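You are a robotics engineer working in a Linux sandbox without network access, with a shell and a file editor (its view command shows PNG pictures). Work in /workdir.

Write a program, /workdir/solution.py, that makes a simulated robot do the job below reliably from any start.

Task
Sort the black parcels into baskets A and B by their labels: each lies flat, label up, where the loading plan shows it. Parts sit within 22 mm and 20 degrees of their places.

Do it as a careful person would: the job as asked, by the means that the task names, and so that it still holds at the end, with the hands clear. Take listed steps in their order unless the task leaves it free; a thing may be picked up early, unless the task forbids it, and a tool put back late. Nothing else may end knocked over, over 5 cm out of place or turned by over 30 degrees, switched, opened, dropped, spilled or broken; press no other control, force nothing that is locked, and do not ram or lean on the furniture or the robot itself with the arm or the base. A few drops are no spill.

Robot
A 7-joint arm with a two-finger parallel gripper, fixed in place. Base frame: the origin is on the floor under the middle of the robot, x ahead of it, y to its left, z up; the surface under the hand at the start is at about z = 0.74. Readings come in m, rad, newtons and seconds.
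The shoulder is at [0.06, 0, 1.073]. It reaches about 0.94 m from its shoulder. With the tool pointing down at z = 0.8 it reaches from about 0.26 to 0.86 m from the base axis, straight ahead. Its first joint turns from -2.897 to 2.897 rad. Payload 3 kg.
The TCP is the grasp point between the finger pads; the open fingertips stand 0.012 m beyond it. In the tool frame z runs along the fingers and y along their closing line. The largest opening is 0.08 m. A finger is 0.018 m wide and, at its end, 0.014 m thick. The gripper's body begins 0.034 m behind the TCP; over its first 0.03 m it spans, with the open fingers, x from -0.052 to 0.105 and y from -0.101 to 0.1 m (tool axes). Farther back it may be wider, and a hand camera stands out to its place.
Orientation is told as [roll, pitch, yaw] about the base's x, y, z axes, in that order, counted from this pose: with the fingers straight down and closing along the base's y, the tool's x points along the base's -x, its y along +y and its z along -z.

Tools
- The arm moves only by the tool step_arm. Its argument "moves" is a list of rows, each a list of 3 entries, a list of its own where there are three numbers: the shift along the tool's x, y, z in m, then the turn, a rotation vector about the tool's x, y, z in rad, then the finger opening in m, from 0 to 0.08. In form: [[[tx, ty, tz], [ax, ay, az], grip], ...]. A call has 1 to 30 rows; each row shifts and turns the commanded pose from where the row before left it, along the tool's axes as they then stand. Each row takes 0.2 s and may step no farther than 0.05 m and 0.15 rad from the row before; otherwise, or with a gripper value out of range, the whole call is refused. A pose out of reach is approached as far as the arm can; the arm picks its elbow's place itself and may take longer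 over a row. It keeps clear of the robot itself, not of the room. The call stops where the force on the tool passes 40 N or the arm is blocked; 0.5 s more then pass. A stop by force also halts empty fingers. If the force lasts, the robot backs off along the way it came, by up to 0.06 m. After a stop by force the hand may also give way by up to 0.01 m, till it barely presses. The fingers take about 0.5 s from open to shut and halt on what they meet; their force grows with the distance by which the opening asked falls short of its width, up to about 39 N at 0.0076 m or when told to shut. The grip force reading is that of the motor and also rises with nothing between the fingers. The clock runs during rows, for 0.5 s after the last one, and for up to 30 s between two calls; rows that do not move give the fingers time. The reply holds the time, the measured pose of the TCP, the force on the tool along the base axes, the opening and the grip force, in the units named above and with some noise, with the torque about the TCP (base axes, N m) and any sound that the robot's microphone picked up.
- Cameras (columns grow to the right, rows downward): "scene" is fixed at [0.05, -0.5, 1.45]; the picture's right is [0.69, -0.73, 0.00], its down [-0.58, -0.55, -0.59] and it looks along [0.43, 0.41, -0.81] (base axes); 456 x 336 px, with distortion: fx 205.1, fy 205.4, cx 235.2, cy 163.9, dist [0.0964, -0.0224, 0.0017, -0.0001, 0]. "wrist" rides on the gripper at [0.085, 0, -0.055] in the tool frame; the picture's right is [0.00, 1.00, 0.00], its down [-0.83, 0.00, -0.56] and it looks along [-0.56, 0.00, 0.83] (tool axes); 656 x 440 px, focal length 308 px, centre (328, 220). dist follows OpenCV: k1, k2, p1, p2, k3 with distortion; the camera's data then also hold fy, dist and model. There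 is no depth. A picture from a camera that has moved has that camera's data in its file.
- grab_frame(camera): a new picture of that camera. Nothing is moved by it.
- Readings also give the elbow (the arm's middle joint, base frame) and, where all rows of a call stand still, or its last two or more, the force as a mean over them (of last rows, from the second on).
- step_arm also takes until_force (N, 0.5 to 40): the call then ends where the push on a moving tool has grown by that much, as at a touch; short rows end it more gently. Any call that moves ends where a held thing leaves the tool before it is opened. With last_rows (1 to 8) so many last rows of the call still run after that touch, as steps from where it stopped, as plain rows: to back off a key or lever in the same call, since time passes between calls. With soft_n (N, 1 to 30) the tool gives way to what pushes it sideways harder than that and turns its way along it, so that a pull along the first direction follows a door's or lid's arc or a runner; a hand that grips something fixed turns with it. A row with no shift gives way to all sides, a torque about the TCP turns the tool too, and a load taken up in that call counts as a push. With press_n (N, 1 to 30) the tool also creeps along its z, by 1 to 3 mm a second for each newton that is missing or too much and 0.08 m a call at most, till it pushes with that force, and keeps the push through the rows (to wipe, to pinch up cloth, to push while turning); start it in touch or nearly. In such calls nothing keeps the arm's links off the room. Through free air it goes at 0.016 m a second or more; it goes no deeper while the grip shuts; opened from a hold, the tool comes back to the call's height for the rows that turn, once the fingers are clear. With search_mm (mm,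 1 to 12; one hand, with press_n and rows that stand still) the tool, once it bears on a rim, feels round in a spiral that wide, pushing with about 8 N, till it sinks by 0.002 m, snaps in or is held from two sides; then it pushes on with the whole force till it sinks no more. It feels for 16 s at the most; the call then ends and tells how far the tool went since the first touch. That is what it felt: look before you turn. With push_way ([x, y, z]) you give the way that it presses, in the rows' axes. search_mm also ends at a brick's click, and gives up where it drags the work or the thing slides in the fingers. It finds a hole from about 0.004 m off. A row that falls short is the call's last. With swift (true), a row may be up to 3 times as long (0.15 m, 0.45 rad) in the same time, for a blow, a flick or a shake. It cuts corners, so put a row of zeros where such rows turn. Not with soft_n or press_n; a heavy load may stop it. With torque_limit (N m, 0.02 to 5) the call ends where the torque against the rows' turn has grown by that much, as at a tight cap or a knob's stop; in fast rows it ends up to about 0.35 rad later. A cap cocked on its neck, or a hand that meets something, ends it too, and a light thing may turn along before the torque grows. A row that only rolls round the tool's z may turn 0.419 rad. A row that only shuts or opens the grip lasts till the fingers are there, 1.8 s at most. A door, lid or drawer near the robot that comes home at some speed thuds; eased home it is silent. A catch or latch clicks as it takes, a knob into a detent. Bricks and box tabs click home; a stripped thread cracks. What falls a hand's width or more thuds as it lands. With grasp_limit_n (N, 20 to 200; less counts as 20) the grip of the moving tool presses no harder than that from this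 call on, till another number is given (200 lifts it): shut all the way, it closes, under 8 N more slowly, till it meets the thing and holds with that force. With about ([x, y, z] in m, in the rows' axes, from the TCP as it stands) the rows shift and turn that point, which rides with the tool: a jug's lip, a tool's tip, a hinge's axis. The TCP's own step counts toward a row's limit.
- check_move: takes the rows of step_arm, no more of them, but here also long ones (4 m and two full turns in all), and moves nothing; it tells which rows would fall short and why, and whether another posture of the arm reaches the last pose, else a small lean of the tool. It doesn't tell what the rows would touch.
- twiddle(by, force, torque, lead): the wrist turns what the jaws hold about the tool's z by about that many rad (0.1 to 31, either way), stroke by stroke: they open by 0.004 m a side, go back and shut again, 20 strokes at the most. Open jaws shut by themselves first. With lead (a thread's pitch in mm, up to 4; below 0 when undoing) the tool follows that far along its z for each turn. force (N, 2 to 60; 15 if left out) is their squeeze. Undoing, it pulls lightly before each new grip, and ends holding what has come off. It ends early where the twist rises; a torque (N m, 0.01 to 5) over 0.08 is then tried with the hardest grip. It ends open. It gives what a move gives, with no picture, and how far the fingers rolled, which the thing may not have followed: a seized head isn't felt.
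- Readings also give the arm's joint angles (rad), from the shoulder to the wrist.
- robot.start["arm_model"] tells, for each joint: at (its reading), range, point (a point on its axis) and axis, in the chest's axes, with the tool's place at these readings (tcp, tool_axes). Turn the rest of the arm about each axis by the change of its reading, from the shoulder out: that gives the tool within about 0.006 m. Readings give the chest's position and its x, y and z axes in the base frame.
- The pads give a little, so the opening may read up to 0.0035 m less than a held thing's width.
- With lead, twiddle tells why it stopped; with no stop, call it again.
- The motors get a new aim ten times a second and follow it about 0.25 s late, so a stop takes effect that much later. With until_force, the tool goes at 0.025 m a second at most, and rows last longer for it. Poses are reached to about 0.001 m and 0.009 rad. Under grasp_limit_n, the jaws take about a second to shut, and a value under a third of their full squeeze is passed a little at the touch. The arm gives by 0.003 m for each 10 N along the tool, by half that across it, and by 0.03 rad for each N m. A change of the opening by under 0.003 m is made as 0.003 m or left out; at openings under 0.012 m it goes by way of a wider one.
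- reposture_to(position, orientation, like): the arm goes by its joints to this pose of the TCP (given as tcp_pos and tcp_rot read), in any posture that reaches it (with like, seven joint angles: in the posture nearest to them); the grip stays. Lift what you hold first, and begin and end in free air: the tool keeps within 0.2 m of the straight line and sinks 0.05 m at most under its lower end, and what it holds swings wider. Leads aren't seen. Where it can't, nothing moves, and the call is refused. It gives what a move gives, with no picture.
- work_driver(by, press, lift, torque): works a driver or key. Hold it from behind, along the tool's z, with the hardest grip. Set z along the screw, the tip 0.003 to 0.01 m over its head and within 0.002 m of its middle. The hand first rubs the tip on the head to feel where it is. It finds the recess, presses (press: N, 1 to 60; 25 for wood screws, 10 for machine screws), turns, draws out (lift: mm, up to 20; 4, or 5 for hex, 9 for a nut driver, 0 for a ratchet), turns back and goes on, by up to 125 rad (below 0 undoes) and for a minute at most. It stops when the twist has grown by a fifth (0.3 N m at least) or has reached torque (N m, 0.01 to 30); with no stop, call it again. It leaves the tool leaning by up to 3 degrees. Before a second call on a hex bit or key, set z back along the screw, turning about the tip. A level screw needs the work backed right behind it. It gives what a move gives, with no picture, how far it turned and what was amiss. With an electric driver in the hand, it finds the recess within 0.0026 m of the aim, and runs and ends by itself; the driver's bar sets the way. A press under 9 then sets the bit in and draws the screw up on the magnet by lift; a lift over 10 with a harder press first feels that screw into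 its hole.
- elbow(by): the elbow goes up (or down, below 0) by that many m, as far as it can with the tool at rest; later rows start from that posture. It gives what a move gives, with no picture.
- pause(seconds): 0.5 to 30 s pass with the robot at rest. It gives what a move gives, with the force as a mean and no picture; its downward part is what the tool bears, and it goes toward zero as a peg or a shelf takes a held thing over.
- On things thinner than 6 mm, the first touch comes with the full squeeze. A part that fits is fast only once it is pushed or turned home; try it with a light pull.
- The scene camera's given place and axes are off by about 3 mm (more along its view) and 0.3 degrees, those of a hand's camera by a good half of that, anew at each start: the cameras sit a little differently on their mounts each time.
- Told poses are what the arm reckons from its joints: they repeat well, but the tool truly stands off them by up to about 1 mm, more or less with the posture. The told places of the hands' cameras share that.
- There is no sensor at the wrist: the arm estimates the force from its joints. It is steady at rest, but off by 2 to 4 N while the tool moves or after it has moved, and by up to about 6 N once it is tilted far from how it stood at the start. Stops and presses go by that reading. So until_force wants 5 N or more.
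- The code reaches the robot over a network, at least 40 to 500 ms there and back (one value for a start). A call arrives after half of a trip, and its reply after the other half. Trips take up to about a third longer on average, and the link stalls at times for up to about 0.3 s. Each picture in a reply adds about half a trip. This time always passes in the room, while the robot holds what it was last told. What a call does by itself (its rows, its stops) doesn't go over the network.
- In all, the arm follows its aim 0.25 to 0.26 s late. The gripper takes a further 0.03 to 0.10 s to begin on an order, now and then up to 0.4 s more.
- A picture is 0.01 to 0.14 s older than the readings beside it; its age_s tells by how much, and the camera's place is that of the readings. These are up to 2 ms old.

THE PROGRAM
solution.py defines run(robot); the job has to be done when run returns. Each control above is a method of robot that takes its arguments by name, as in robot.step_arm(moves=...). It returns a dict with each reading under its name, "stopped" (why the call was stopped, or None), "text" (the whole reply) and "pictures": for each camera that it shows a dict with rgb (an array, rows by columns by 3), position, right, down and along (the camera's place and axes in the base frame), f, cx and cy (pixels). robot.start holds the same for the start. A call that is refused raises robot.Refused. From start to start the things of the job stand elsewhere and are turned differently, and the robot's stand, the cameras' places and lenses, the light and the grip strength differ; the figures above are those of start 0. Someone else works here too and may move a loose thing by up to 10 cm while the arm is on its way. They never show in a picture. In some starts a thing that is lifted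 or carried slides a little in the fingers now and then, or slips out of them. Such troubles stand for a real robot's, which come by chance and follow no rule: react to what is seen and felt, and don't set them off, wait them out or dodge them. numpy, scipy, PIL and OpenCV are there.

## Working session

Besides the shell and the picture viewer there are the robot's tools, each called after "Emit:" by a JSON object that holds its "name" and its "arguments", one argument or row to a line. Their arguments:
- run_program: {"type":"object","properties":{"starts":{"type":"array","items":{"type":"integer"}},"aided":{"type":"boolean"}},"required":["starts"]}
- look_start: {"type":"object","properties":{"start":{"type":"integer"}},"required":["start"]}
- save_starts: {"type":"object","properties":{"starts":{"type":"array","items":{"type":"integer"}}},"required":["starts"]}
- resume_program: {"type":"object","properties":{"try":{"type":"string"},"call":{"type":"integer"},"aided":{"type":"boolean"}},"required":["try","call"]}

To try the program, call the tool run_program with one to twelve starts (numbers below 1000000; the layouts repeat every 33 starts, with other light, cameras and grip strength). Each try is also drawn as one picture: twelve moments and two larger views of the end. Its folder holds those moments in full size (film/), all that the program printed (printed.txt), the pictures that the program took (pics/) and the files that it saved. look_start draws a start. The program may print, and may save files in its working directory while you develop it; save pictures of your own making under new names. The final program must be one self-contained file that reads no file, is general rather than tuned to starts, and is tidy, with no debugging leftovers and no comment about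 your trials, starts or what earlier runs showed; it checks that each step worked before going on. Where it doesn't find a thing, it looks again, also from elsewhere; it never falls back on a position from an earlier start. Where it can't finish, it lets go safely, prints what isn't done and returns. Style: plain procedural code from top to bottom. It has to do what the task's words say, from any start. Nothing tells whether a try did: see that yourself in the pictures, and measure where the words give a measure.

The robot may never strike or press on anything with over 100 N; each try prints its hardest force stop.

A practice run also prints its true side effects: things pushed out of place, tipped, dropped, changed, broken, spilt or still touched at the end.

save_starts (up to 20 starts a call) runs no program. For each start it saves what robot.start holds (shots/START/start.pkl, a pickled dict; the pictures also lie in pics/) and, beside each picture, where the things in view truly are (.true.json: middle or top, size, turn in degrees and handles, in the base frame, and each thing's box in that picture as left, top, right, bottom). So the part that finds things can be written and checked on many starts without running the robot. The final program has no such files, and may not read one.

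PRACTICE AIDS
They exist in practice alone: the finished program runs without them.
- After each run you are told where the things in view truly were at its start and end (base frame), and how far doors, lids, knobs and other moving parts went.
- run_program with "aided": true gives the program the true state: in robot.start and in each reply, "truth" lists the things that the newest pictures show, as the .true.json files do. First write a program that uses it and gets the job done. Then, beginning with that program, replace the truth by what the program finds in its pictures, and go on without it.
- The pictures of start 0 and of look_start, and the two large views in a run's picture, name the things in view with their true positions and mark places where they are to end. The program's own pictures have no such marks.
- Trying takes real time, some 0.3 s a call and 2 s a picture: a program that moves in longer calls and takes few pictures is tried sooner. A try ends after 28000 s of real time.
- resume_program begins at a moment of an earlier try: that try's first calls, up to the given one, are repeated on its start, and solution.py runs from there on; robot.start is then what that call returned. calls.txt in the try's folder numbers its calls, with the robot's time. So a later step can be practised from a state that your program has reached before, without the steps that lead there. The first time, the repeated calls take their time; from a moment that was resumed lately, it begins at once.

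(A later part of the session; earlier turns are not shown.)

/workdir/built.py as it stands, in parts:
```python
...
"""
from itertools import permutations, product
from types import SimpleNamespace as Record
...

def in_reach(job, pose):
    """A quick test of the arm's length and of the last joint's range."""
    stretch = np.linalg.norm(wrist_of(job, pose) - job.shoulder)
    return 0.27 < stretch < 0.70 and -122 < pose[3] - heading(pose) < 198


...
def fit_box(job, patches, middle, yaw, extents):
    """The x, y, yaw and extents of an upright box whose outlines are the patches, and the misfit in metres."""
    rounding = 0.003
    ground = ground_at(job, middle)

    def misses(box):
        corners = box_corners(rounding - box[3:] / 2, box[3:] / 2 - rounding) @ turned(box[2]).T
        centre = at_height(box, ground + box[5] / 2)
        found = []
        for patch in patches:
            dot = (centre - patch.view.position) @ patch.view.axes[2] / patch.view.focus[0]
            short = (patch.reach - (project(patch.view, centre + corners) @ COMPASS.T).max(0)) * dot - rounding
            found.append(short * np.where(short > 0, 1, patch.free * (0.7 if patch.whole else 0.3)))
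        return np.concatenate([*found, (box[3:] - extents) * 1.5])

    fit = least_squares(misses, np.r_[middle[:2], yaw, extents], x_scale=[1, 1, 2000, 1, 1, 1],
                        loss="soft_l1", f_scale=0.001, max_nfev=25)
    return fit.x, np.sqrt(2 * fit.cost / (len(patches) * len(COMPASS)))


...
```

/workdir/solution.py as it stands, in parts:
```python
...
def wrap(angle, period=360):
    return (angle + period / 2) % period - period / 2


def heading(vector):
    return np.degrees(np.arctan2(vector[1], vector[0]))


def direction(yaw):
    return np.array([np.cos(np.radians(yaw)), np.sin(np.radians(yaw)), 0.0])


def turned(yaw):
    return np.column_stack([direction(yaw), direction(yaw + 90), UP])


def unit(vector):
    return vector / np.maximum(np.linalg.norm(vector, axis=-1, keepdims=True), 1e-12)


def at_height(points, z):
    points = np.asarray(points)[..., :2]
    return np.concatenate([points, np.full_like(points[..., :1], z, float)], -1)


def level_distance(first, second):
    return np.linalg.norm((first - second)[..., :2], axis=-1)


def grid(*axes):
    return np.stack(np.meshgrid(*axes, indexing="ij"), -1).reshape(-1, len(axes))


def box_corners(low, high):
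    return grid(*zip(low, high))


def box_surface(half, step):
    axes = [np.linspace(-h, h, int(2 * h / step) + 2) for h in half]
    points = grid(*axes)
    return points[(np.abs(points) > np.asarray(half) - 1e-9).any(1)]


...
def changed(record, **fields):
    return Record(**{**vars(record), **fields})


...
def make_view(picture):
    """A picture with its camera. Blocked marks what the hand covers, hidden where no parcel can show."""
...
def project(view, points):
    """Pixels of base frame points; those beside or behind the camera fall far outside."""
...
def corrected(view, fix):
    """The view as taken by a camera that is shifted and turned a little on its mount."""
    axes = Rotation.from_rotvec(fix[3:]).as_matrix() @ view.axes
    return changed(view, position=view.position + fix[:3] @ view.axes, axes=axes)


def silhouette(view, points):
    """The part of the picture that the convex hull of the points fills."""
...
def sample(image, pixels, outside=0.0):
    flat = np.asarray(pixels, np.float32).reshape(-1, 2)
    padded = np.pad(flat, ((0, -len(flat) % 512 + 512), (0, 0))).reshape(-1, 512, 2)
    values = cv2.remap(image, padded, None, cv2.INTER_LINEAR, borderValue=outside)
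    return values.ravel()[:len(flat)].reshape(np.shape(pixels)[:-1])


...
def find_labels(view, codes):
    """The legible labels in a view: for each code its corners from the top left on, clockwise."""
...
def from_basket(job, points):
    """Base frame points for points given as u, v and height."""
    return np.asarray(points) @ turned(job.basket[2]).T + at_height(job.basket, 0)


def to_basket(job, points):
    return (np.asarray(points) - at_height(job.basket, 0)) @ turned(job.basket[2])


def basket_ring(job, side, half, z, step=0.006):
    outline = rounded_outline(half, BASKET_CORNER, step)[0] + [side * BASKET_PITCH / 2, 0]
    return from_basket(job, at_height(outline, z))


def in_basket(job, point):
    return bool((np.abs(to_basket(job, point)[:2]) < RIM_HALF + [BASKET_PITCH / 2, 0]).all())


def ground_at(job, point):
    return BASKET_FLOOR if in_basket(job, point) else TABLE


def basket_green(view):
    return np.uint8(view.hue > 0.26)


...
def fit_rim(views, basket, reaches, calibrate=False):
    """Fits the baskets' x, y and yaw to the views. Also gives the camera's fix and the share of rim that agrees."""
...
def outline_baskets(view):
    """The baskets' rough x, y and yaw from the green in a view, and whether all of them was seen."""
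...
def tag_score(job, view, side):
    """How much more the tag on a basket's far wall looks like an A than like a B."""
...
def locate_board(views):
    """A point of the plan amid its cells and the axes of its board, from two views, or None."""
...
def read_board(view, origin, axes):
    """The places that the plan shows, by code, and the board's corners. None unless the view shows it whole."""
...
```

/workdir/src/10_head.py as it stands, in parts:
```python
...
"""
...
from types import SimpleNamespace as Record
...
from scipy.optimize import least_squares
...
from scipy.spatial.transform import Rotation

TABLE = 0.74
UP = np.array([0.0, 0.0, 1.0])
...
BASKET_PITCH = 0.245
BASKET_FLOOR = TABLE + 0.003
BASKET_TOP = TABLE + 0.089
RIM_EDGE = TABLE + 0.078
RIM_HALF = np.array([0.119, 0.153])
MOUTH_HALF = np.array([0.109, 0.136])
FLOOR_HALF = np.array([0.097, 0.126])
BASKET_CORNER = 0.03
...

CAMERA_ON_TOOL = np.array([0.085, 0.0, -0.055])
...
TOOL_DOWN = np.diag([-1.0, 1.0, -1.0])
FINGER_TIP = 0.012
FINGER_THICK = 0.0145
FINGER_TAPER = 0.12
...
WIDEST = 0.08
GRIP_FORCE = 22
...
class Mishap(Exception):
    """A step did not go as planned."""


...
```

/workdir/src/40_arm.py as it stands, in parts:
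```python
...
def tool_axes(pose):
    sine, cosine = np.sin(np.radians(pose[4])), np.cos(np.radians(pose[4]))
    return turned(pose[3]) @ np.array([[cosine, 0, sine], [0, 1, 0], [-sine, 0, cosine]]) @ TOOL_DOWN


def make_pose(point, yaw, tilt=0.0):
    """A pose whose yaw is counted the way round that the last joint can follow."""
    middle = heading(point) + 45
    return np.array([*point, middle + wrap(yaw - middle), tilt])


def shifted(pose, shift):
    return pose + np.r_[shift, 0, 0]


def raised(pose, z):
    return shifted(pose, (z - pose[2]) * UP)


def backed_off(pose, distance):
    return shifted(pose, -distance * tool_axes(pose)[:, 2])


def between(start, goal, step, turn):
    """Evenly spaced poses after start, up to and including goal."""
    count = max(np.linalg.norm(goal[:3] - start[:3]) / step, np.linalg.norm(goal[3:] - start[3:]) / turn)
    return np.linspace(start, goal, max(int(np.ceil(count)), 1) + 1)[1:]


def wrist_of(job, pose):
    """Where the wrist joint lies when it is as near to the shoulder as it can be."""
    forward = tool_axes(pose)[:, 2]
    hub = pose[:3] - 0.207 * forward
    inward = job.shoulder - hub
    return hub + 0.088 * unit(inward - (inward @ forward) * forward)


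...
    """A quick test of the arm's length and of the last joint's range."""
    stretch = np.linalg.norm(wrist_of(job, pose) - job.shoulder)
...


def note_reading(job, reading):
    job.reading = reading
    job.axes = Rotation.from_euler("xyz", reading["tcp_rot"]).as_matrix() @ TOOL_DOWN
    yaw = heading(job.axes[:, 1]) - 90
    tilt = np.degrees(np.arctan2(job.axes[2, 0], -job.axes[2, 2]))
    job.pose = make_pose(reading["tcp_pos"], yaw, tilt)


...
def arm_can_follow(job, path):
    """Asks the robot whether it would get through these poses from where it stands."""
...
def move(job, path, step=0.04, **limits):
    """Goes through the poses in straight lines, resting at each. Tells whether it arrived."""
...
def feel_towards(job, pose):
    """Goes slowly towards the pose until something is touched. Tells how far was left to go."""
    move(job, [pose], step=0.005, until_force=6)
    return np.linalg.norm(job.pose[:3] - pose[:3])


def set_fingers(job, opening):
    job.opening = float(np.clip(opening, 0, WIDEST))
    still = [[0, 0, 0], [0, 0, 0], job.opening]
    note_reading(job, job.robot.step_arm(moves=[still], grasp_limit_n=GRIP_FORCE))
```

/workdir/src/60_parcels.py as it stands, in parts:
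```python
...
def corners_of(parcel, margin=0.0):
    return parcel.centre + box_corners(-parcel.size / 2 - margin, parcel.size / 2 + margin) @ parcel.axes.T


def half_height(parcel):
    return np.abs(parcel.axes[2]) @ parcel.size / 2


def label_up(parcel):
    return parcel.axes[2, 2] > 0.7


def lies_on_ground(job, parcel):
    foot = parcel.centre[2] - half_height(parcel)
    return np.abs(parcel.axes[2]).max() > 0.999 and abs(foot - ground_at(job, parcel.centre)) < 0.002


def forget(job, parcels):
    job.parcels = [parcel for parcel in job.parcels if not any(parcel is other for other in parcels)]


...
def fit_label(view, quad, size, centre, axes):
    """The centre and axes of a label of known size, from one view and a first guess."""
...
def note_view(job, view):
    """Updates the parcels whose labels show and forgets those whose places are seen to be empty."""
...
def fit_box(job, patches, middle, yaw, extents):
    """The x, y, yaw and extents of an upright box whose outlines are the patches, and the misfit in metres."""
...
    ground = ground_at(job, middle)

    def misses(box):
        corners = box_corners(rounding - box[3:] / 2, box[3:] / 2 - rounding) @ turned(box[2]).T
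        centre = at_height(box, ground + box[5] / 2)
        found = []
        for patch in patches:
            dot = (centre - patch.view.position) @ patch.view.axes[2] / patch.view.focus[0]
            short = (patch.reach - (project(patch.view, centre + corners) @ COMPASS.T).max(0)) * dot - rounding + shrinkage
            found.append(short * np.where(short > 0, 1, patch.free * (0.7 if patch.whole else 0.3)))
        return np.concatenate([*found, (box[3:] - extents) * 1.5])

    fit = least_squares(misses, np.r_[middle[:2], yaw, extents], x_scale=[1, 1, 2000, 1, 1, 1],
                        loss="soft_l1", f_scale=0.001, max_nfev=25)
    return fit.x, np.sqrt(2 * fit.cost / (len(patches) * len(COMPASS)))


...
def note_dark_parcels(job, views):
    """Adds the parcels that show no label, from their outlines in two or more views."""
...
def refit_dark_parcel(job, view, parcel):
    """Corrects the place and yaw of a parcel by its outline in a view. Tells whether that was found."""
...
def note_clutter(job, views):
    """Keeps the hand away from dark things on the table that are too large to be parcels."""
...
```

View /workdir/v/a.png

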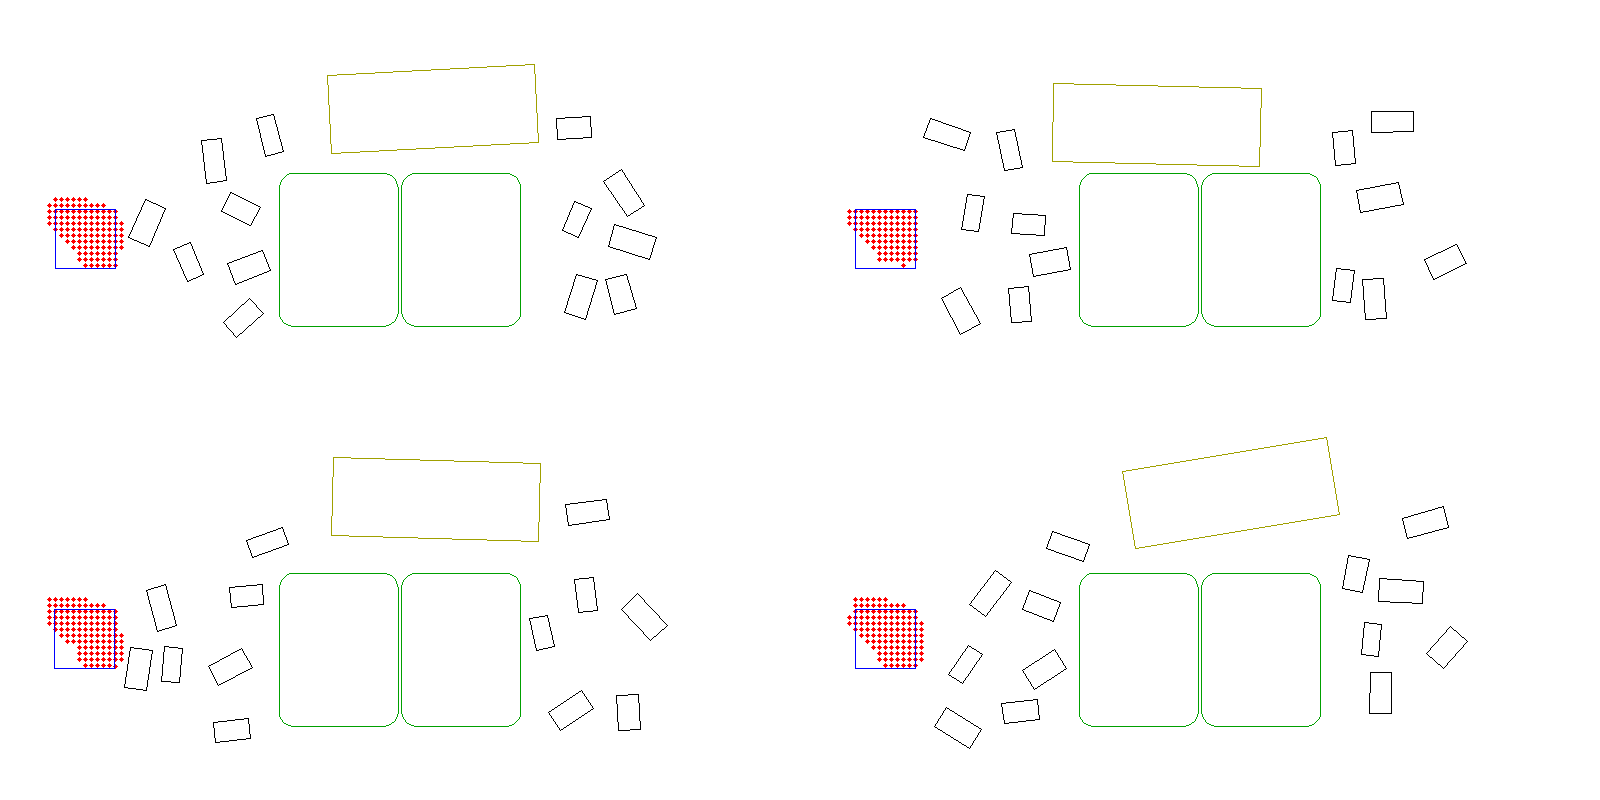

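```bash
cd /workdir && ls src && cat > src/65_room.py <<'E'

# ---------------------------------------------------------------- keeping clear
# Obstacles are clouds of points. The hand is a set of boxes along the tool's axes.

def parcel_points(parcel):
    return parcel.centre + box_surface(parcel.size / 2, 0.007) @ parcel.axes.T


def obstacles(job, ignored=None):
    clouds = [job.clutter, *(parcel_points(parcel) for parcel in job.parcels if parcel is not ignored)]
    for side in (-1, 1):
        for share in np.linspace(0, 1, 11):
            half = FLOOR_HALF + share * (MOUTH_HALF - FLOOR_HALF)
            clouds.append(basket_ring(job, side, half, BASKET_FLOOR + share * (BASKET_TOP - BASKET_FLOOR), 0.008))
        clouds += [basket_ring(job, side, RIM_HALF + 0.001, z, 0.008) for z in (RIM_EDGE - 0.003, BASKET_TOP)]
    if len(job.board):
        left, right = np.linspace(*job.board[:2], 20), np.linspace(*job.board[2:], 20)
        behind = 0.04 * direction(heading(job.board[1] - job.board[0]))
        clouds.append(np.linspace(left, right, 28).reshape(-1, 3))
        for edge in (left, right, left + behind, right + behind):
            clouds.append(np.linspace(edge, at_height(edge, TABLE), 16).reshape(-1, 3))
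    return np.vstack(clouds)


def hand_boxes(opening):
    """Lower and upper corners of the fingers, the hand's body, the camera and the flange."""
    boxes = [[[-0.026, -0.101, -0.05], [0.026, 0.101, -0.034]], [[-0.033, -0.101, -0.11], [0.033, 0.101, -0.05]],
             [[-0.052, -0.03, -0.11], [0.0, 0.03, -0.041]], [[0.0, -0.022, -0.11], [0.097, 0.022, -0.047]],
             [[0.09, -0.022, -0.11], [0.11, 0.022, -0.062]], [[-0.055, -0.055, -0.3], [0.055, 0.055, -0.11]]]
    for side, (low, high, thick) in product((-1, 1), FINGER_PARTS):
        inner, outer = sorted([side * opening / 2, side * (opening / 2 + thick)])
        boxes.append([[-FINGER_HALF, inner, low], [FINGER_HALF, outer, high]])
    return np.array(boxes)


def gap_to(points, origin, axes, boxes):
    """How far the points stay outside the boxes, up to 0.03."""
    local = (points - origin) @ axes
    local = local[((local > boxes.min((0, 1)) - 0.03) & (local < boxes.max((0, 1)) + 0.03)).all(1)]
    outside = np.abs(local[:, None] - boxes.mean(1)) - (boxes[:, 1] - boxes[:, 0]) / 2
    return outside.max(2).min(initial=0.03)


def parcel_clearance(points, parcel):
    return gap_to(points, parcel.centre, parcel.axes, np.array([[-parcel.size / 2, parcel.size / 2]]))


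def clearance(job, points, pose, opening):
    """How far the hand and the wrist stay from the obstacles and the table, or -1 out of reach."""
    if not in_reach(job, pose):
        return -1.0
    axes, boxes = tool_axes(pose), hand_boxes(opening)
    lowest = pose[2] + (boxes * axes[2]).min(1).sum(1).min()
    tall = points[points[:, 2] > BASKET_TOP + 0.01]
    wrist = np.linalg.norm(tall - wrist_of(job, pose), axis=1).min(initial=1.0) - 0.085
    return min(gap_to(points, pose[:3], axes, boxes), wrist, 4 * (lowest - TABLE))


def nearby(points, centre, radius):
    return points[level_distance(points, centre) < radius]


def carried(parcel, start, goal):
    """The parcel as it lies after riding with the hand from one pose to another."""
    turn = tool_axes(goal) @ tool_axes(start).T
    return changed(parcel, centre=goal[:3] + turn @ (parcel.centre - start[:3]), axes=turn @ parcel.axes)


def route(job, goal):
    """The lowest clear way to the pose, as poses to pass: up, across and down. None if there is none."""
    points, start = obstacles(job), job.pose

    def room(pose):
        hand = clearance(job, points, pose, job.reading["opening"])
        if job.held is None:
            return hand
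        load = carried(job.held.parcel, job.held.pose, pose)
        return min(hand, parcel_clearance(points, load) - 0.01, load.centre[2] - half_height(load) - TABLE - 0.01)

    def clear(first, last, margin):
        return all(room(pose) >= margin for pose in between(first, last, 0.02, 10))

    detours = [[], [make_pose(from_basket(job, [0, -0.05, 0]), (start[3] + goal[3]) / 2)]]
    for detour, z in product(detours, TABLE + np.array([0, 0.07, 0.10, 0.13, 0.16, 0.21, 0.27, 0.33, 0.39])):
        path = [raised(pose, max(pose[2], z)) for pose in (start, *detour, goal)]
        if (all(clear(first, last, 0.011) for first, last in zip(path, path[1:])) and room(path[0]) >= 0.011
                and clear(start, path[0], min(room(start), 0.008) - 0.004)
                and clear(path[-1], goal, max(min(room(goal), 0.008) - 0.002, -0.009))
                and arm_can_follow(job, [*path, goal])):
            return [*path, goal]
    return None


def follow(job, path, step=0.04):
    if not move(job, path, step):
        raise Mishap(f"a move ended early ({job.reading['stopped']})")


def travel(job, goal):
    path = route(job, goal)
    if path is None:
        raise Mishap("the hand has no clear way")
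    follow(job, path)

E
cat > src/68_look.py <<'E'

# ---------------------------------------------------------------- looking about

def take_view(job):
    view = corrected(make_view(job.robot.grab_frame(camera="wrist")["pictures"]["wrist"]), job.camera_fix)
    gap = job.reading["opening"] / 2
    finger = np.vstack([box_corners([-0.012, gap - 0.002, -0.012], [0.012, gap + 0.018, 0.014]),
                        box_corners([-0.016, gap - 0.002, -0.035], [0.016, gap + 0.034, -0.028])])
    for side in (-1, 1):
        view.blocked |= silhouette(view, job.pose[:3] + finger * [1, side, 1] @ job.axes.T)
    return view


def view_from(job, target, yaw, tilt, distance):
    """Takes a picture of the target from about this hand attitude and distance, as the arm and the room allow."""
    points = obstacles(job)
    changes = product((0, 25, -25, 50, -50, 90, -90, 135, -135, 180), range(0, 60, 7), (0, 0.05))
    for turn, lean, farther in sorted(changes, key=lambda change: abs(change[0]) + 1.2 * change[1] + 400 * change[2]):
        axes = tool_axes(make_pose(target, yaw + turn, tilt - lean))
        pose = make_pose(target - axes @ (CAMERA_ON_TOOL + (distance + farther) * SIGHT_LINE), yaw + turn, tilt - lean)
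        roomy = tilt - lean > -35 and clearance(job, points, pose, WIDEST) > 0.02 and in_reach(job, pose, 0.025)
        path = route(job, pose) if roomy else None
        if path is not None:
            follow(job, path)
            return take_view(job)
    raise Mishap("there is no place to look from")


def move_baskets(job, basket):
    """Takes a new place of the baskets over, with what lies in them."""
    for parcel in job.parcels:
        if in_basket(job, parcel.centre):
            parcel.centre = turned(basket[2]) @ to_basket(job, parcel.centre) + at_height(basket, 0)
            parcel.axes = turned(basket[2] - job.basket[2]) @ parcel.axes
    job.basket = basket


def look_down_on_baskets(job, target):
    """Looks for the baskets near the target, then to both sides. Gives a view that shows them whole."""
    for swing in (0, 35, -35, 70, -70, 105, -105):
        aim = turned(swing) @ at_height(target, RIM_EDGE)
        for _ in range(3):
            aim = at_height(np.clip(np.linalg.norm(aim[:2]), 0.42, 0.62) * direction(heading(aim)), RIM_EDGE)
            view = view_from(job, aim, heading(aim), 32, 0.38)
            basket, whole = outline_baskets(view)
            if basket is None:
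                break
            basket, _, agreement = fit_rim([view], basket, (15, 6, 3))
            if whole and agreement > 0.35:
                move_baskets(job, basket)
                return view
            aim = at_height(basket, RIM_EDGE)
    raise Mishap("the baskets were not found")


def find_baskets(job):
    """Finds the baskets and which is which, and by their rim how the camera sits on its mount."""
    scene = make_view(job.robot.start["pictures"]["scene"])
    cells = grid(np.arange(-1, 1, 0.01), np.arange(-1, 1, 0.01), [RIM_EDGE])
    green = cells[sample(basket_green(scene), project(scene, cells)) > 0]
    target = np.median(green, 0) if len(green) > 100 else job.pose[:3]
    job.basket = np.r_[target[:2], heading(target) - 90]
    views = [look_down_on_baskets(job, target)]
    for u, turn, tilt, distance in ((0.1, -80, 15, 0.24), (0, 0, 30, 0.33), (-0.1, 80, 15, 0.24)):
        views.append(view_from(job, from_basket(job, [u, 0, RIM_EDGE]), job.basket[2] + 90 + turn, tilt, distance))
    job.basket, job.camera_fix, agreement = fit_rim(views, job.basket, (8, 4, 3), calibrate=True)
    if agreement < 0.6:
        raise Mishap("the baskets could not be measured")
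    right, both, left = (corrected(view, job.camera_fix) for view in views[1:])
    a_on_left = sum(tag_score(job, view, side) * -side for view, side in ((left, -1), (both, -1), (both, 1), (right, 1)))
    job.sides = dict(zip("AB", (-1, 1) if a_on_left > -0.3 else (1, -1)))
    print('basket', job.basket.round(4), (job.camera_fix*1e3).round(1), round(agreement,2), 'tags', round(a_on_left,2))  # DEV


def read_plan(job):
    ahead = job.basket[2] + 90
    target = from_basket(job, [0, 0.29, TABLE + 0.12])
    for shift in (0, 0, 0.15, -0.15, 0.3, -0.3):
        aim = target + shift * direction(job.basket[2])
        views = [view_from(job, aim, ahead + turn, -18, 0.39) for turn in (14, -14)]
        board = locate_board(views)
        if board is not None:
            target = board[0]
            for plan in filter(None, (read_board(view, *board) for view in views)):
                job.places, job.board = plan
                for code, place in job.places.items():
                    place.u, place.v = place.spot + [job.sides[code[0]] * BASKET_PITCH / 2, 0]
                return
    raise Mishap("the plan could not be read")


def look_at(job, target, yaw, tilt, distance):
    view = view_from(job, target, yaw, tilt, distance)
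    note_view(job, view)
    return view


def note_all(job, views):
    """Adds the parcels without a label in sight, in place of earlier guesses that the views cover."""
    def shown(parcel):
        return sum(not sample(view.hidden, project(view, corners_of(parcel)), 1).any() for view in views)

    forget(job, [parcel for parcel in job.parcels
                 if shown(parcel) > 1 and not any(parcel.view is view for view in views)])
    note_dark_parcels(job, views)


def survey_table(job):
    """Looks over the table on both sides of the baskets."""
    for side in (-1, 1):
        views = [look_at(job, from_basket(job, [side * u, v, TABLE + 0.02]), job.basket[2] + 90 - side * turn, tilt, 0.32)
                 for u, v, turn, tilt in ((0.4, 0.18, 15, 10), (0.38, 0.2, -15, 0), (0.4, -0.02, -25, 10), (0.4, -0.04, 25, 30))]
        note_all(job, views)
        note_clutter(job, views)


def inspect(job, point, distance=0.28):
    """Takes a fresh look at what lies round a point, from three sides."""
    target = at_height(point, TABLE + 0.02)
    turns = (75, 0, -75) if job.pose[3] > heading(target) else (-75, 0, 75)
    note_all(job, [look_at(job, target, heading(target) + turn, 12, distance) for turn in turns])


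def look_into_basket(job, side, yaw):
    view = view_from(job, from_basket(job, [side * BASKET_PITCH / 2, 0, BASKET_FLOOR]), yaw, 22, 0.3)
    basket, _, agreement = fit_rim([view], job.basket, (12, 5, 3))
    if agreement > 0.6:
        move_baskets(job, basket)
    else:
        view = look_down_on_baskets(job, job.basket)
    note_view(job, view)


def search(job):
    """Looks wherever a parcel that is not accounted for may be, until all are."""
    spots = [(0.12, 0), (-0.12, 0), (-0.38, -0.05), (-0.38, 0.2), (0.38, 0.2), (0.38, -0.05), (0.55, 0.1),
             (0, 0.2), (-0.58, 0.2), (-0.58, -0.08)]
    points = from_basket(job, at_height(np.array(spots), TABLE))
    for point in [*job.lost[-1:], *sorted(points, key=lambda point: level_distance(point, job.pose[:3]))]:
        if len(job.parcels) < len(job.places):
            inspect(job, point)
    job.lost = []

E
cat > src/70_steps.py <<'E'

# ---------------------------------------------------------------- planning a step
# A grip is a pose, the width to grip, the opening to come with and the tilt to turn by.

def misplacement(job, parcel):
    """How far a parcel is from its place along u and v, and by how much it is turned."""
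    place, (u, v, _) = job.places[parcel.code], to_basket(job, parcel.centre)
    return u - place.u, v - place.v, wrap(heading(parcel.axes[:, 0]) - job.basket[2])


def lies_ready(job, parcel):
    return parcel.code is not None and label_up(parcel) and lies_on_ground(job, parcel)


def at_home(job, parcel):
    if not lies_ready(job, parcel):
        return False
    du, dv, turn = misplacement(job, parcel)
    return np.hypot(du, dv) < 0.017 and abs(turn) < 15


def open_places_beside(job, code):
    """The other places in a place's column that are not filled yet."""
    filled = [code, *(parcel.code for parcel in job.parcels if at_home(job, parcel)), *job.given_up]
    return [place for other, place in job.places.items()
            if other not in filled and abs(place.u - job.places[code].u) < 0.03]


def is_due(job, parcel):
    """A parcel for a middle row has to wait for those at the ends of its column."""
    return (parcel.code is None or abs(job.places[parcel.code].v) > END_ROW
            or all(abs(place.v) < END_ROW for place in open_places_beside(job, parcel.code)))


def column_yaw(job, code):
    """The hand's yaw over a place: it fits into the basket only with its camera towards the middle."""
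    return job.basket[2] + 180 * (job.places[code].spot[0] < 0)


def upright_grips(parcel):
    """Grips for moving a parcel without turning it over, the plainest first."""
    foot, top = parcel.centre[2] + half_height(parcel) * np.array([-1, 1])
    for tilt, shift, axis, side in product((0, 18, -18, 35, -30), (0, -0.01, 0.01, -0.02, 0.02), (1, 2, 0), (1, -1)):
        yaw = heading(side * parcel.axes[:, axis]) - 90
        length = np.abs(direction(yaw) @ parcel.axes) @ parcel.size
        if abs(parcel.axes[2, axis]) < 0.7 and parcel.size[axis] < WIDEST - 0.008 and abs(shift) < length / 2 - 0.009:
            z = max(foot + FINGER_TIP + 0.004 + 0.003 * (tilt != 0), top - 0.016)
            yield Record(pose=make_pose(at_height(parcel.centre + shift * direction(yaw), z), yaw, tilt), turn=0,
                         width=np.abs(direction(yaw + 90) @ parcel.axes) @ parcel.size)


def turning_grips(parcel):
    """Grips for the next quarter turn: a lying parcel is stood on end, a standing one laid label up."""
    length, width, height = parcel.size
    if abs(parcel.axes[2, 0]) > 0.7:
        point = parcel.centre + (length / 2 - 0.016) * UP + (0.019 - height / 2) * parcel.axes[:, 2]
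        yield Record(pose=make_pose(point, heading(-parcel.axes[:, 2]), -45), turn=90, width=width)
        return
    for side in (1, -1):
        point = parcel.centre + side * (length / 2 - 0.016) * parcel.axes[:, 0]
        point[2] += max(0.019 - half_height(parcel), 0)
        yield Record(pose=make_pose(point, heading(side * parcel.axes[:, 0]), 45), turn=-90,
                     width=width if abs(parcel.axes[2, 2]) > 0.7 else height)


def onward_grips(job, parcel):
    """The grips that take a parcel to its next stage: into the basket if its label is up, else over."""
    if not lies_on_ground(job, parcel):
        return []
    if not label_up(parcel):
        return turning_grips(parcel)
    if parcel.code is None:
        return upright_grips(parcel)
    yaw = heading(parcel.axes[:, 0]) + column_yaw(job, parcel.code) - job.basket[2]
    return [grip for grip in islice(upright_grips(parcel), 8) if abs(wrap(grip.pose[3] - yaw)) < 1]


def possible(job, points, parcel, grips, margin):
    """Those of the grips that leave this much room, each with the widest opening that does."""
    points, own = nearby(points, parcel.centre, 0.35), parcel_points(parcel)
    for grip in grips:
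        for play in (0.018, 0.012, 0.007):
            opening = min(grip.width + play, WIDEST)
            if (clearance(job, points, grip.pose, opening) > margin
                    and gap_to(own, grip.pose[:3], tool_axes(grip.pose), hand_boxes(opening)) > 0.001):
                yield changed(grip, opening=opening)
                break


def on_table(job, point):
    """Whether a point is within the stretch of table on which things were seen to stand."""
    return cv2.pointPolygonTest(job.table, np.float32(point[:2]), True) > -0.015


def resting_pose(job, parcel, grip, spot, yaw, tilt):
    """The hand's pose that sets a parcel held in the grip pose down on the spot."""
    pose = make_pose(spot, yaw, tilt)
    load = carried(parcel, grip, pose)
    rest = at_height(spot, ground_at(job, spot) + half_height(load))
    return make_pose(pose[:3] + rest - load.centre, yaw, tilt)


def table_releases(job, points, parcel, grip, onward):
    """Poses for setting a parcel down in a roomy spot, if onward is set such that it can go on from there."""
    spots = from_basket(job, grid(np.arange(-0.6, 0.6, 0.025), np.arange(-0.15, 0.35, 0.025), [TABLE]))
    spots = np.array([spot for spot in spots if on_table(job, spot) and not in_basket(job, spot)])
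    room = KDTree(points[:, :2]).query(spots[:, :2])[0]
    cost = (0.08 * level_distance(spots, parcel.centre) - np.minimum(room, 0.13)
            + 0.3 * np.maximum(np.abs(np.linalg.norm(spots[:, :2], axis=1) - 0.56) - 0.1, 0)
            + 0.05 * (np.sign(to_basket(job, spots)[:, 0]) != np.sign(to_basket(job, parcel.centre)[0])))
    for index in [index for index in np.argsort(cost) if room[index] > 0.05][:80:2]:
        near = nearby(points, spots[index], 0.35)
        for turn in (0, 30, -30, 60, -60, 90, -90, 120, -120, 150, -150, 180):
            pose = resting_pose(job, parcel, grip.pose, spots[index], grip.pose[3] + turn, grip.pose[4] + grip.turn)
            load = carried(parcel, grip.pose, pose)
            if (in_reach(job, pose, 0.03) and clearance(job, near, pose, grip.width + 0.016) > 0.009
                    and parcel_clearance(near, load) > 0.022
                    and (not onward or any(in_reach(job, later.pose, 0.03)
                                           for later in possible(job, near, load, onward_grips(job, load), 0.01)))):
                yield pose


def basket_release(job, points, parcel, grip):
    """The pose that sets a parcel down as near to its place as the hand fits, or None."""
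    place, best, choice = job.places[parcel.code], 0.0, None
    yaw = grip.pose[3] + job.basket[2] - heading(parcel.axes[:, 0])
    points = nearby(points, from_basket(job, [place.u, 0, 0]), 0.2)
    for inward, v in product((0, 0.003, 0.007), np.sign(place.v) * np.arange(0.014, 0.033, 0.001)):
        spot = from_basket(job, [place.u - np.sign(place.spot[0]) * inward, v, 0])
        pose = resting_pose(job, parcel, grip.pose, spot, yaw, 0)
        room = min(clearance(job, points, pose, grip.width + RELEASE_PLAY),
                   parcel_clearance(points, carried(parcel, grip.pose, pose)))
        score = min(room, 0.004) - 0.1 * inward + 0.03 * abs(v)
        if room > 0.0005 and score > best:
            best, choice = score, pose
    return choice


def plan_stow(job, points, parcel):
    if lies_ready(job, parcel):
        for grip in possible(job, points, parcel, onward_grips(job, parcel), 0.003):
            release = basket_release(job, points, parcel, grip)
            if release is not None:
                yield Record(action=stow, parcel=parcel, grip=grip, poses=[grip.pose, release])


def plan_turn(job, points, parcel):
    if not label_up(parcel):
        for grip in possible(job, points, parcel, onward_grips(job, parcel), 0.004):
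            for release in islice(table_releases(job, points, parcel, grip, True), 3):
                yield Record(action=carry, parcel=parcel, grip=grip, poses=[grip.pose, release])


def plan_carry(job, points, parcel):
    onward = lies_on_ground(job, parcel)
    for grip in islice(possible(job, points, parcel, upright_grips(parcel), 0.004), 4):
        for release in islice(table_releases(job, points, parcel, grip, onward), 2):
            yield Record(action=carry, parcel=parcel, grip=grip, poses=[grip.pose, release])


def presses(parcel):
    """Poses and openings in which both fingertips, or just one, touch a parcel's top."""
    top = at_height(parcel.centre, parcel.centre[2] + half_height(parcel))
    longest = max((axis for axis in (parcel.axes * parcel.size).T), key=lambda axis: np.linalg.norm(axis[:2]))
    for finger, along, tilt, yaw in product((0, 1, -1), (0, 0.2, -0.2), (0, -17, 17, -30), range(0, 360, 15)):
        lean = np.radians(tilt)
        tip = FINGER_TIP * tool_axes(make_pose(top, yaw, tilt))[:, 2] - FINGER_HALF * abs(np.sin(lean)) * UP
        aside = finger * (WIDEST + FINGER_THICK) / 2 * direction(yaw + 90)
        yield make_pose(top + at_height(along * longest, 0) - tip - aside, yaw, tilt), WIDEST * abs(finger)


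def plan_drag(job, points, parcel):
    """Drags a parcel by its top to where it can be gripped, at best for its next stage."""
    if not lies_on_ground(job, parcel) or abs(parcel.axes[2, 0]) > 0.7:
        return
    points, inside = nearby(points, parcel.centre, 0.45), in_basket(job, parcel.centre)
    touches = list(islice((press for press in presses(parcel) if clearance(job, points, *press) > 0.004), 60))
    gap = min(parcel_clearance(points, parcel), 0.006) - 0.002
    margin = 0.005 if inside else 0.012
    for onward, length, yaw in product((True, False), (0.02, 0.035, 0.05, 0.07, 0.09, 0.12), range(0, 360, 15)):
        shift = length * direction(job.basket[2] + yaw)
        way = [changed(parcel, centre=parcel.centre + share * shift) for share in (1, 0.75, 0.5, 0.25)]
        if not on_table(job, way[0].centre) or any(parcel_clearance(points, moved) < gap for moved in way):
            continue
        grips = onward_grips(job, way[0]) if onward else islice(upright_grips(way[0]), 24)
        if not any(in_reach(job, grip.pose, 0.015) for grip in possible(job, points, way[0], grips, margin)):
            continue
        for pose, opening in touches:
            if all(clearance(job, points, shifted(pose, share * shift), opening) > 0.004 for share in (1, 0.6, 0.3)):
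                yield Record(action=drag, parcel=parcel, opening=opening, poses=[pose, shifted(pose, shift)])
                break


def push_aim(job, parcel):
    """How far out a parcel in its column is to be pushed, or None if it is not."""
    if not lies_ready(job, parcel) or not is_due(job, parcel):
        return None
    place, (du, dv, turn) = job.places[parcel.code], misplacement(job, parcel)
    short, aim = -np.sign(place.v) * dv, abs(place.v)
    if abs(du) > 0.015 or abs(turn) > 30 or short > aim + 0.005:
        return None
    if aim > END_ROW:
        return aim + 0.002 if short > 0.006 or (abs(turn) > 12 and short > -0.004) else None
    if open_places_beside(job, parcel.code):
        return aim + 0.008 if short > -0.004 else None
    return aim if short > 0.014 else None


def plan_push(job, points, parcel):
    """Pushes with the back of a finger, in strokes that stay within the hand's play in the basket."""
    aim = push_aim(job, parcel)
    if aim is None:
        return
    u, v, _ = to_basket(job, parcel.centre)
    place = job.places[parcel.code]
    way, middle = np.sign(place.v), place.u - place.spot[0]
    u = middle + np.clip(u - middle, -HAND_PLAY[0], HAND_PLAY[0])
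    ahead = parcel.size[1] / 2 + FINGER_THICK + FINGER_TAPER * (parcel.size[2] - 0.004)
    slack = 0.005 + FINGER_HALF * abs(np.sin(np.radians(misplacement(job, parcel)[2])))
    reached, poses, openings = way * v, [], []
    while (aim - reached > 0.002 or not poses) and len(openings) < 3:
        half = np.clip(min(reached - ahead - slack + HAND_PLAY[1], aim - ahead - HAND_PLAY[1]), 0, WIDEST / 2)
        half *= half > 0.007
        stroke = reached - ahead - slack - half, min(aim - ahead - half, HAND_PLAY[1])
        poses += [make_pose(from_basket(job, [u, way * along, BASKET_FLOOR + FINGER_TIP + 0.004]),
                            column_yaw(job, parcel.code)) for along in stroke]
        openings.append(2 * half)
        reached = stroke[1] + half + ahead
    goal = changed(parcel, centre=parcel.centre + (way * reached - v) * direction(job.basket[2] + 90))
    if (parcel_clearance(points, goal) > -0.003
            and all(clearance(job, points, pose, openings[index // 2]) > 0.0005 for index, pose in enumerate(poses))):
        yield Record(action=push, parcel=parcel, openings=openings, poses=poses)


def first_step(job, planners, parcels):
    """The first step that the planners find for any of the parcels and that the arm can follow."""
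    for planner, parcel in product(planners, parcels):
        for step in islice(planner(job, obstacles(job, parcel), parcel), 6):
            path = [raised(pose, z) for pose in step.poses[:2] for z in (BASKET_TOP + 0.05, pose[2], BASKET_TOP + 0.05)]
            if arm_can_follow(job, path):
                return step
    return None


def choose_step(job):
    """Tidies what is in the baskets, then takes what is due from the table, else makes room for it."""
    waiting = [parcel for parcel in job.parcels if parcel.code not in job.given_up
               and (not at_home(job, parcel) or push_aim(job, parcel) is not None)]
    waiting.sort(key=lambda parcel: (job.mishaps[parcel.code], -parcel.centre[2] - half_height(parcel) > -0.79))
    inside = [parcel for parcel in waiting if in_basket(job, parcel.centre)]
    astray = [parcel for parcel in inside if not at_home(job, parcel)]
    due = [parcel for parcel in waiting if not in_basket(job, parcel.centre) and is_due(job, parcel)]
    blocking = [parcel for parcel in job.parcels if parcel.code not in job.given_up and not is_due(job, parcel)
                and not any(parcel is other for other in astray)
                and any(level_distance(parcel.centre, other.centre) < 0.13 for other in due + astray)]
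    return (first_step(job, [plan_push], inside)
            or first_step(job, [plan_stow], [parcel for parcel in astray if is_due(job, parcel)])
            or first_step(job, [plan_carry, plan_drag], astray)
            or first_step(job, [plan_stow, plan_turn, plan_carry, plan_drag], due)
            or first_step(job, [plan_carry, plan_drag], blocking))

E
cat > src/80_act.py <<'E'

# ---------------------------------------------------------------- doing a step

def close_in(job, parcel, pose):
    """Checks a parcel from close by. Gives it as seen, and the pose moved along with it."""
    lookout = backed_off(pose, 0.06)
    if pose[4] > -1 and label_up(parcel) and clearance(job, obstacles(job), lookout, WIDEST) > 0.008:
        travel(job, lookout)
        view = take_view(job)
    else:
        view = view_from(job, parcel.centre, pose[3], 10, 0.19)
    before = changed(parcel)
    note_view(job, view)
    seen = next((other for other in job.parcels if other is parcel or (other.code and other.code == parcel.code)), None)
    if seen is None or not (seen.view is view or refit_dark_parcel(job, view, seen)):
        forget(job, [parcel])
        raise Mishap("a parcel is not where it was")
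    turn = Rotation.from_matrix(seen.axes @ before.axes.T).as_rotvec(degrees=True)
    if np.linalg.norm(seen.centre - before.centre) > 0.012 or np.linalg.norm(turn) > 12:
        raise Replan
    point = seen.centre + turned(turn[2]) @ (pose[:3] - before.centre)
    if lies_on_ground(job, seen) and label_up(seen) and abs(pose[2] - before.centre[2]) < half_height(before):
        point[2] = max(point[2], pose[2])
    return seen, make_pose(point, pose[3] + turn[2], pose[4])


def pick_up(job, parcel, grip):
    parcel, pose = close_in(job, parcel, grip.pose)
    grip = next(possible(job, obstacles(job, parcel), parcel, [changed(grip, pose=pose)], 0.001), None)
    if grip is None:
        raise Replan
    set_fingers(job, grip.opening)
    if np.abs(job.pose - backed_off(pose, 0.06))[3:].max() > 13 or level_distance(job.pose[:3], pose[:3]) > 0.06:
        travel(job, backed_off(pose, 0.06))
    follow(job, [backed_off(pose, 0.045)])
    lose_track(job, parcel)
    if feel_towards(job, pose) > 0.004:
        raise Mishap("the fingers met something on their way to a parcel")
    set_fingers(job, 0)
    if abs(job.reading["opening"] - grip.width) > 0.007 and lies_on_ground(job, parcel) or job.reading["opening"] < 0.012:
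        set_fingers(job, grip.opening)
        raise Mishap("the fingers did not close on the parcel")
    job.held = Record(parcel=parcel, pose=job.pose.copy(), width=job.reading["opening"], turn=0)


def lose_track(job, parcel):
    """Drops what is known of a parcel's place, as it is about to be moved."""
    forget(job, [parcel])
    if parcel.code:
        job.places[parcel.code].sightings = []


def check_hold(job):
    if abs(job.reading["opening"] - job.held.width) > 0.008:
        raise Mishap("the parcel is no longer held as it was")


def put_down(job, pose, play):
    """Feels the held parcel down, lets go of it and backs off."""
    travel(job, raised(pose, pose[2] + (0.035 if not in_basket(job, pose[:3]) else 0.075)))
    check_hold(job)
    left = feel_towards(job, raised(pose, pose[2] - 0.004))
    check_hold(job)
    if left > (0.01 if in_basket(job, pose[:3]) else 0.03):
        raise Mishap("the parcel met something on its way down")
    parcel = carried(job.held.parcel, job.held.pose, job.pose)
    if np.abs(parcel.axes[2]).max() > 0.97:
        vertical = parcel.axes[:, np.abs(parcel.axes[2]).argmax()]
        parcel.axes = Rotation.align_vectors([np.sign(vertical[2]) * UP], [vertical])[0].as_matrix() @ parcel.axes
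        parcel.centre[2] = ground_at(job, parcel.centre) + half_height(parcel)
    follow(job, [raised(job.pose, job.pose[2] + 0.001)])
    set_fingers(job, job.held.width + play)
    job.held = None
    job.parcels.append(parcel)
    follow(job, [backed_off(job.pose, 0.035)], 0.01)
    follow(job, [raised(job.pose, job.pose[2] + 0.035)])
    return parcel


def look_again(job, parcel):
    """Sees where a parcel came to lie after it was handled."""
    set_fingers(job, WIDEST)
    if in_basket(job, parcel.centre):
        look_into_basket(job, np.sign(to_basket(job, parcel.centre)[0]), job.pose[3])
        seen = not any(other is parcel for other in job.parcels)
    else:
        view = look_at(job, parcel.centre, job.pose[3], 25, 0.24)
        seen = not any(other is parcel for other in job.parcels) or (
            not label_up(parcel) and refit_dark_parcel(job, view, parcel))
    if not seen or len(job.parcels) < len(job.places):
        forget(job, [parcel])
        inspect(job, parcel.centre)


def carry(job, step):
    pick_up(job, step.parcel, step.grip)
    look_again(job, put_down(job, step.poses[1] + (job.held.pose - step.grip.pose) * [0, 0, 1, 0, 0], 0.016))


def check_load(job):
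    """Checks over the basket that the parcel has not slid in the fingers and that the basket has not moved."""
    view, held = take_view(job), job.held
    load = carried(held.parcel, held.pose, job.pose)
    view.hidden = view.blocked.copy()
    quad = find_labels(view, list(job.places)).get(load.code)
    if quad is not None:
        top = load.axes[:, 2] * (load.size[2] / 2 - 0.001)
        middle, axes = fit_label(view, quad, job.places[load.code].label, load.centre + top, load.axes)
        print('in hand',((middle-load.centre-top)@load.axes*1e3).round(1),round(np.degrees(np.arcsin(axes[2,0])),1))  # DEV
        if abs(axes[2, 0]) > 0.16 or np.linalg.norm(middle - load.centre - top) > 0.004:
            load = changed(load, centre=middle - axes[:, 2] * np.linalg.norm(top), axes=axes)
            held.parcel, held.pose = load, job.pose.copy()
    else: print('in hand: no label')  # DEV
    view.blocked |= silhouette(view, corners_of(load, 0.006))
    basket, _, agreement = fit_rim([view], job.basket, (10, 4))
    print('hover rim',((basket-job.basket)*[1e3,1e3,1]).round(1),round(agreement,2))  # DEV
    if agreement < 0.3 or level_distance(basket, job.basket) > 0.006:
        look_down_on_baskets(job, job.basket)


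def stow(job, step):
    pick_up(job, step.parcel, step.grip)
    travel(job, raised(step.poses[1], BASKET_TOP + 0.05))
    check_hold(job)
    check_load(job)
    release = basket_release(job, obstacles(job), job.held.parcel, job.held)
    if release is None:
        raise Mishap("there is no room in the basket for the parcel as it is held")
    look_again(job, put_down(job, release, RELEASE_PLAY))


def drag(job, step):
    parcel, pose = close_in(job, step.parcel, step.poses[0])
    set_fingers(job, step.opening)
    travel(job, raised(pose, pose[2] + 0.02))
    lose_track(job, parcel)
    left = feel_towards(job, raised(pose, pose[2] - 0.008))
    if not job.reading["stopped"] or left > 0.016:
        raise Mishap("the fingers did not come down on the parcel")
    start = job.pose
    shift = step.poses[1][:3] - step.poses[0][:3]
    follow(job, [raised(start, start[2] - 0.001), shifted(start, shift - 0.001 * UP)], 0.008)
    follow(job, [raised(job.pose, job.pose[2] + 0.04)])
    job.parcels.append(changed(parcel, centre=parcel.centre + shift))
    look_again(job, job.parcels[-1])


def push(job, step):
    parcel = step.parcel
    set_fingers(job, step.openings[0])
    travel(job, raised(step.poses[0], BASKET_TOP + 0.005))
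    lose_track(job, parcel)
    for opening, start, end in zip(step.openings, step.poses[::2], step.poses[1::2]):
        if feel_towards(job, start) > 0.004:
            raise Mishap("the fingers met something in the basket")
        set_fingers(job, opening)
        follow(job, [end], 0.005)
    back = 0.005 * unit(start[:3] - end[:3])
    follow(job, [shifted(end, back), raised(shifted(end, back), BASKET_TOP + 0.005)], 0.02)
    place = job.places[parcel.code]
    job.parcels.append(changed(parcel, centre=from_basket(job, [place.u, place.v, parcel.centre[2]])))
    look_again(job, job.parcels[-1])


def free_hand(job):
    """Lifts the hand clear and puts what it still holds down on the table."""
    set_fingers(job, job.opening)
    if job.held is not None and job.reading["opening"] < 0.012:
        job.held = None
    job.lost.append(job.pose[:3])
    if job.pose[2] < BASKET_TOP:
        away = backed_off(job.pose, 0.035)
        move(job, [away, raised(away, max(away[2], BASKET_TOP + 0.03))], 0.02)
    if job.held is not None:
        job.held.width = job.reading["opening"]
        for pose in islice(table_releases(job, obstacles(job), job.held.parcel, job.held, False), 8):
            if route(job, raised(pose, pose[2] + 0.035)) is not None:
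                forget(job, [put_down(job, pose, 0.016)])
                job.lost.append(pose[:3])
                break
        else:
            raise Mishap("there is no room to put a parcel down")
    set_fingers(job, WIDEST)

E
cat > src/90_main.py <<'E'

# ---------------------------------------------------------------- the job

def load_baskets(job):
    """Takes step after step until a fresh look at both baskets leaves nothing to do."""
    upset, checked, searches = False, False, 0
    for _ in range(10 * len(job.places)):
        step = None
        try:
            if upset:
                free_hand(job)
                upset = False
            if len(job.parcels) < len(job.places) and (job.lost or searches < 3):
                searches += not job.lost
                search(job)
            step = choose_step(job)
            if step is None and checked:
                return
            checked = step is None
            dev_step(job, step)  # DEV
            if checked:
                for side in (-1, 1):
                    inspect(job, from_basket(job, [side * BASKET_PITCH / 2, 0, 0]))
            else:
                step.action(job, step)
        except Replan:
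            print('replan')  # DEV
            set_fingers(job, WIDEST)
        except (Mishap, job.robot.Refused) as mishap:
            print(f"Trying again: {mishap}.")
            upset = True
            if step is not None:
                job.lost.append(step.parcel.centre)
                job.mishaps[step.parcel.code] += 1


def run(robot):
    job = Record(robot=robot, shoulder=np.array([0.06, 0.0, robot.start["chest position"][2]]), opening=WIDEST,
                 camera_fix=np.zeros(6), board=np.zeros((0, 3)), clutter=np.zeros((0, 3)), places={}, parcels=[],
                 held=None, lost=[], mishaps=Counter(), given_up=[])
    note_reading(job, robot.start)
    dev_start(job)  # DEV
    try:
        find_baskets(job)
        read_plan(job)
        survey_table(job)
        feet = [basket_ring(job, side, FLOOR_HALF, TABLE) for side in (-1, 1)] + [[p.centre for p in job.parcels]]
        job.table = cv2.convexHull(np.float32(np.vstack(feet)[:, :2]))
        load_baskets(job)
        free_hand(job)
        travel(job, make_pose(from_basket(job, [0, -0.05, BASKET_TOP + 0.15]), job.basket[2] + 90))
    except (Mishap, robot.Refused) as mishap:
        print(f"Stopped: {mishap}.")
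    dev_end(job)  # DEV
    done = [parcel.code for parcel in job.parcels if at_home(job, parcel)]
    left = sorted(set(job.places) - set(done))
    print("All parcels are in their places." if done and not left else f"Not in place: {', '.join(left) or 'all'}.")
E
python3 - <<'E'
p='/workdir/src/10_head.py'
s=open(p).read()
s=s.replace("from itertools import permutations, product","from collections import Counter\nfrom itertools import islice, permutations, product")
s=s.replace("from scipy.spatial.transform","from scipy.spatial import KDTree\nfrom scipy.spatial.transform")
s=s.replace("BASKET_CORNER = 0.03\n","BASKET_CORNER = 0.03\nHAND_PLAY = np.array([0.047, 0.027])\nEND_ROW = 0.05\n")
s=s.replace("TOOL_DOWN =","SIGHT_LINE = np.array([-0.42, 0.0, 0.908])\nTOOL_DOWN =")
s=s.replace("FINGER_TAPER = 0.12\n","FINGER_TAPER = 0.12\nFINGER_HALF = 0.009\nFINGER_PARTS = [(-0.007, FINGER_TIP, 0.016), (-0.02, -0.007, 0.019), (-0.034, -0.02, 0.027)]\nRELEASE_PLAY = 0.006\n")
s=s.replace('''    """A step did not go as planned."""
''','''    """A step did not go as planned."""


class Replan(Exception):
    """A closer look has shown that a step has to be planned anew."""
''')
open(p,'w').write(s)
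p='/workdir/src/40_arm.py'
s=open(p).read()
s=s.replace("def in_reach(job, pose):","def in_reach(job, pose, spare=0.0):").replace("return 0.27 < stretch < 0.70 and -122 < pose[3] - heading(pose) < 198","return 0.27 + spare < stretch < 0.70 - spare and abs(pose[3] - heading(pose) - 38) < 160 - 400 * spare")
open(p,'w').write(s)
p='/workdir/src/60_parcels.py'
s=open(p).read()
s=s.replace("    rounding = 0.003\n","    rounding, shrinkage = 0.003, 0.0008\n").replace("* dot - rounding","* dot - rounding + shrinkage")
open(p,'w').write(s)
E
cat > dev/log.py <<'E'

SIZES=dict(A1=(.084,.042,.023),A2=(.076,.044,.032),A3=(.066,.038,.025),A4=(.086,.04,.028),A5=(.072,.045,.021),A6=(.078,.036,.029),A7=(.068,.042,.034),B1=(.082,.044,.03),B2=(.07,.04,.027),B3=(.086,.045,.021),B4=(.074,.037,.026),B5=(.066,.041,.031),B6=(.08,.043,.024))
import time, pickle, traceback
np.set_printoptions(suppress=True, linewidth=200)
class Spy:
    def __init__(s,robot): s.r=robot; s.start=robot.start; s.Refused=robot.Refused; s.n=0; s.T={}
    def __getattr__(s,name):
        def call(**k):
            s.n+=1; out=getattr(s.r,name)(**k)
            if out.get('stopped'): print(f'   #{s.n} stopped:',out['stopped'],out.get('tcp_pos'),out.get('contact_force'))
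            if name=='check_move' and 'row ' in str(out.get('would fall short','')): print(f'   #{s.n} short:',str(out['would fall short'])[:110])
            for t in out.get('truth') or []:
                if 'parcel' in t['name']: s.T[[c for c,v in SIZES.items() if sorted(v)==sorted(t['size'])][0]]=t
                else: s.T[t['name']]=t
            return out
        return call
def dev_start(job):
    job.robot=Spy(job.robot); job.t0=time.process_time(); job.states=[]
def dev_dump(job):
    P=[Record(**{k:v for k,v in vars(p).items() if k!='view'},view=None) for p in job.parcels]
    job.states.append(dict(n=job.robot.n,basket=job.basket,board=job.board,clutter=job.clutter,parcels=P,pose=job.pose,table=getattr(job,'table',None),places={c:changed(p,sightings=[]) for c,p in job.places.items()},camera_fix=job.camera_fix))
    pickle.dump(job.states,open('states.pkl','wb'))
def dev_step(job,step):
    dev_dump(job)
    head=f"== #{job.robot.n} t={job.reading['t']:.0f} cpu={time.process_time()-job.t0:.0f} n={len(job.parcels)}"
    if step is None: print(head,'check'); return
    p=step.parcel; uv=lambda q:(to_basket(job,q[:3])*1e3).round()
    print(head,step.action.__name__,p.code,uv(p.centre),'yaw',round(wrap(heading(p.axes[:,0])-job.basket[2])),'up',p.axes[2].round(2),'size',(p.size*1e3).round(),'|',[(*uv(q).astype(int).tolist(),round(wrap(q[3]-job.basket[2])),round(q[4])) for q in step.poses])
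def dev_end(job):
    dev_dump(job)
    print('END #',job.robot.n,'t',job.reading['t'],'cpu',round(time.process_time()-job.t0))
    for p in sorted(job.parcels,key=lambda p:p.code or ''):
        if p.code:
            e=misplacement(job,p); print(f'{p.code} {e[0]*1e3:.0f},{e[1]*1e3:.0f},{e[2]:.0f}',end=' | ')
    print()
E
cat > build.sh <<'E'
#!/bin/bash
# build.sh dev | final
cd /workdir
if [ "$1" = final ]; then cat src/*.py | grep -v '# DEV$' | python3 -c "import sys,re;print(re.sub(r'\n{4,}','\n\n\n',sys.stdin.read()).rstrip())" > solution.py
else cat src/*.py dev/log.py > solution.py; fi
python3 -c "import ast;ast.parse(open('solution.py').read())"; python3 -m pyflakes solution.py 2>/dev/null; wc -l solution.py
E
./build.sh dev
```

```text
10_head.py
20_geom.py
30_read.py
40_arm.py
50_baskets.py
55_plan.py
60_parcels.py
1624 solution.py
```

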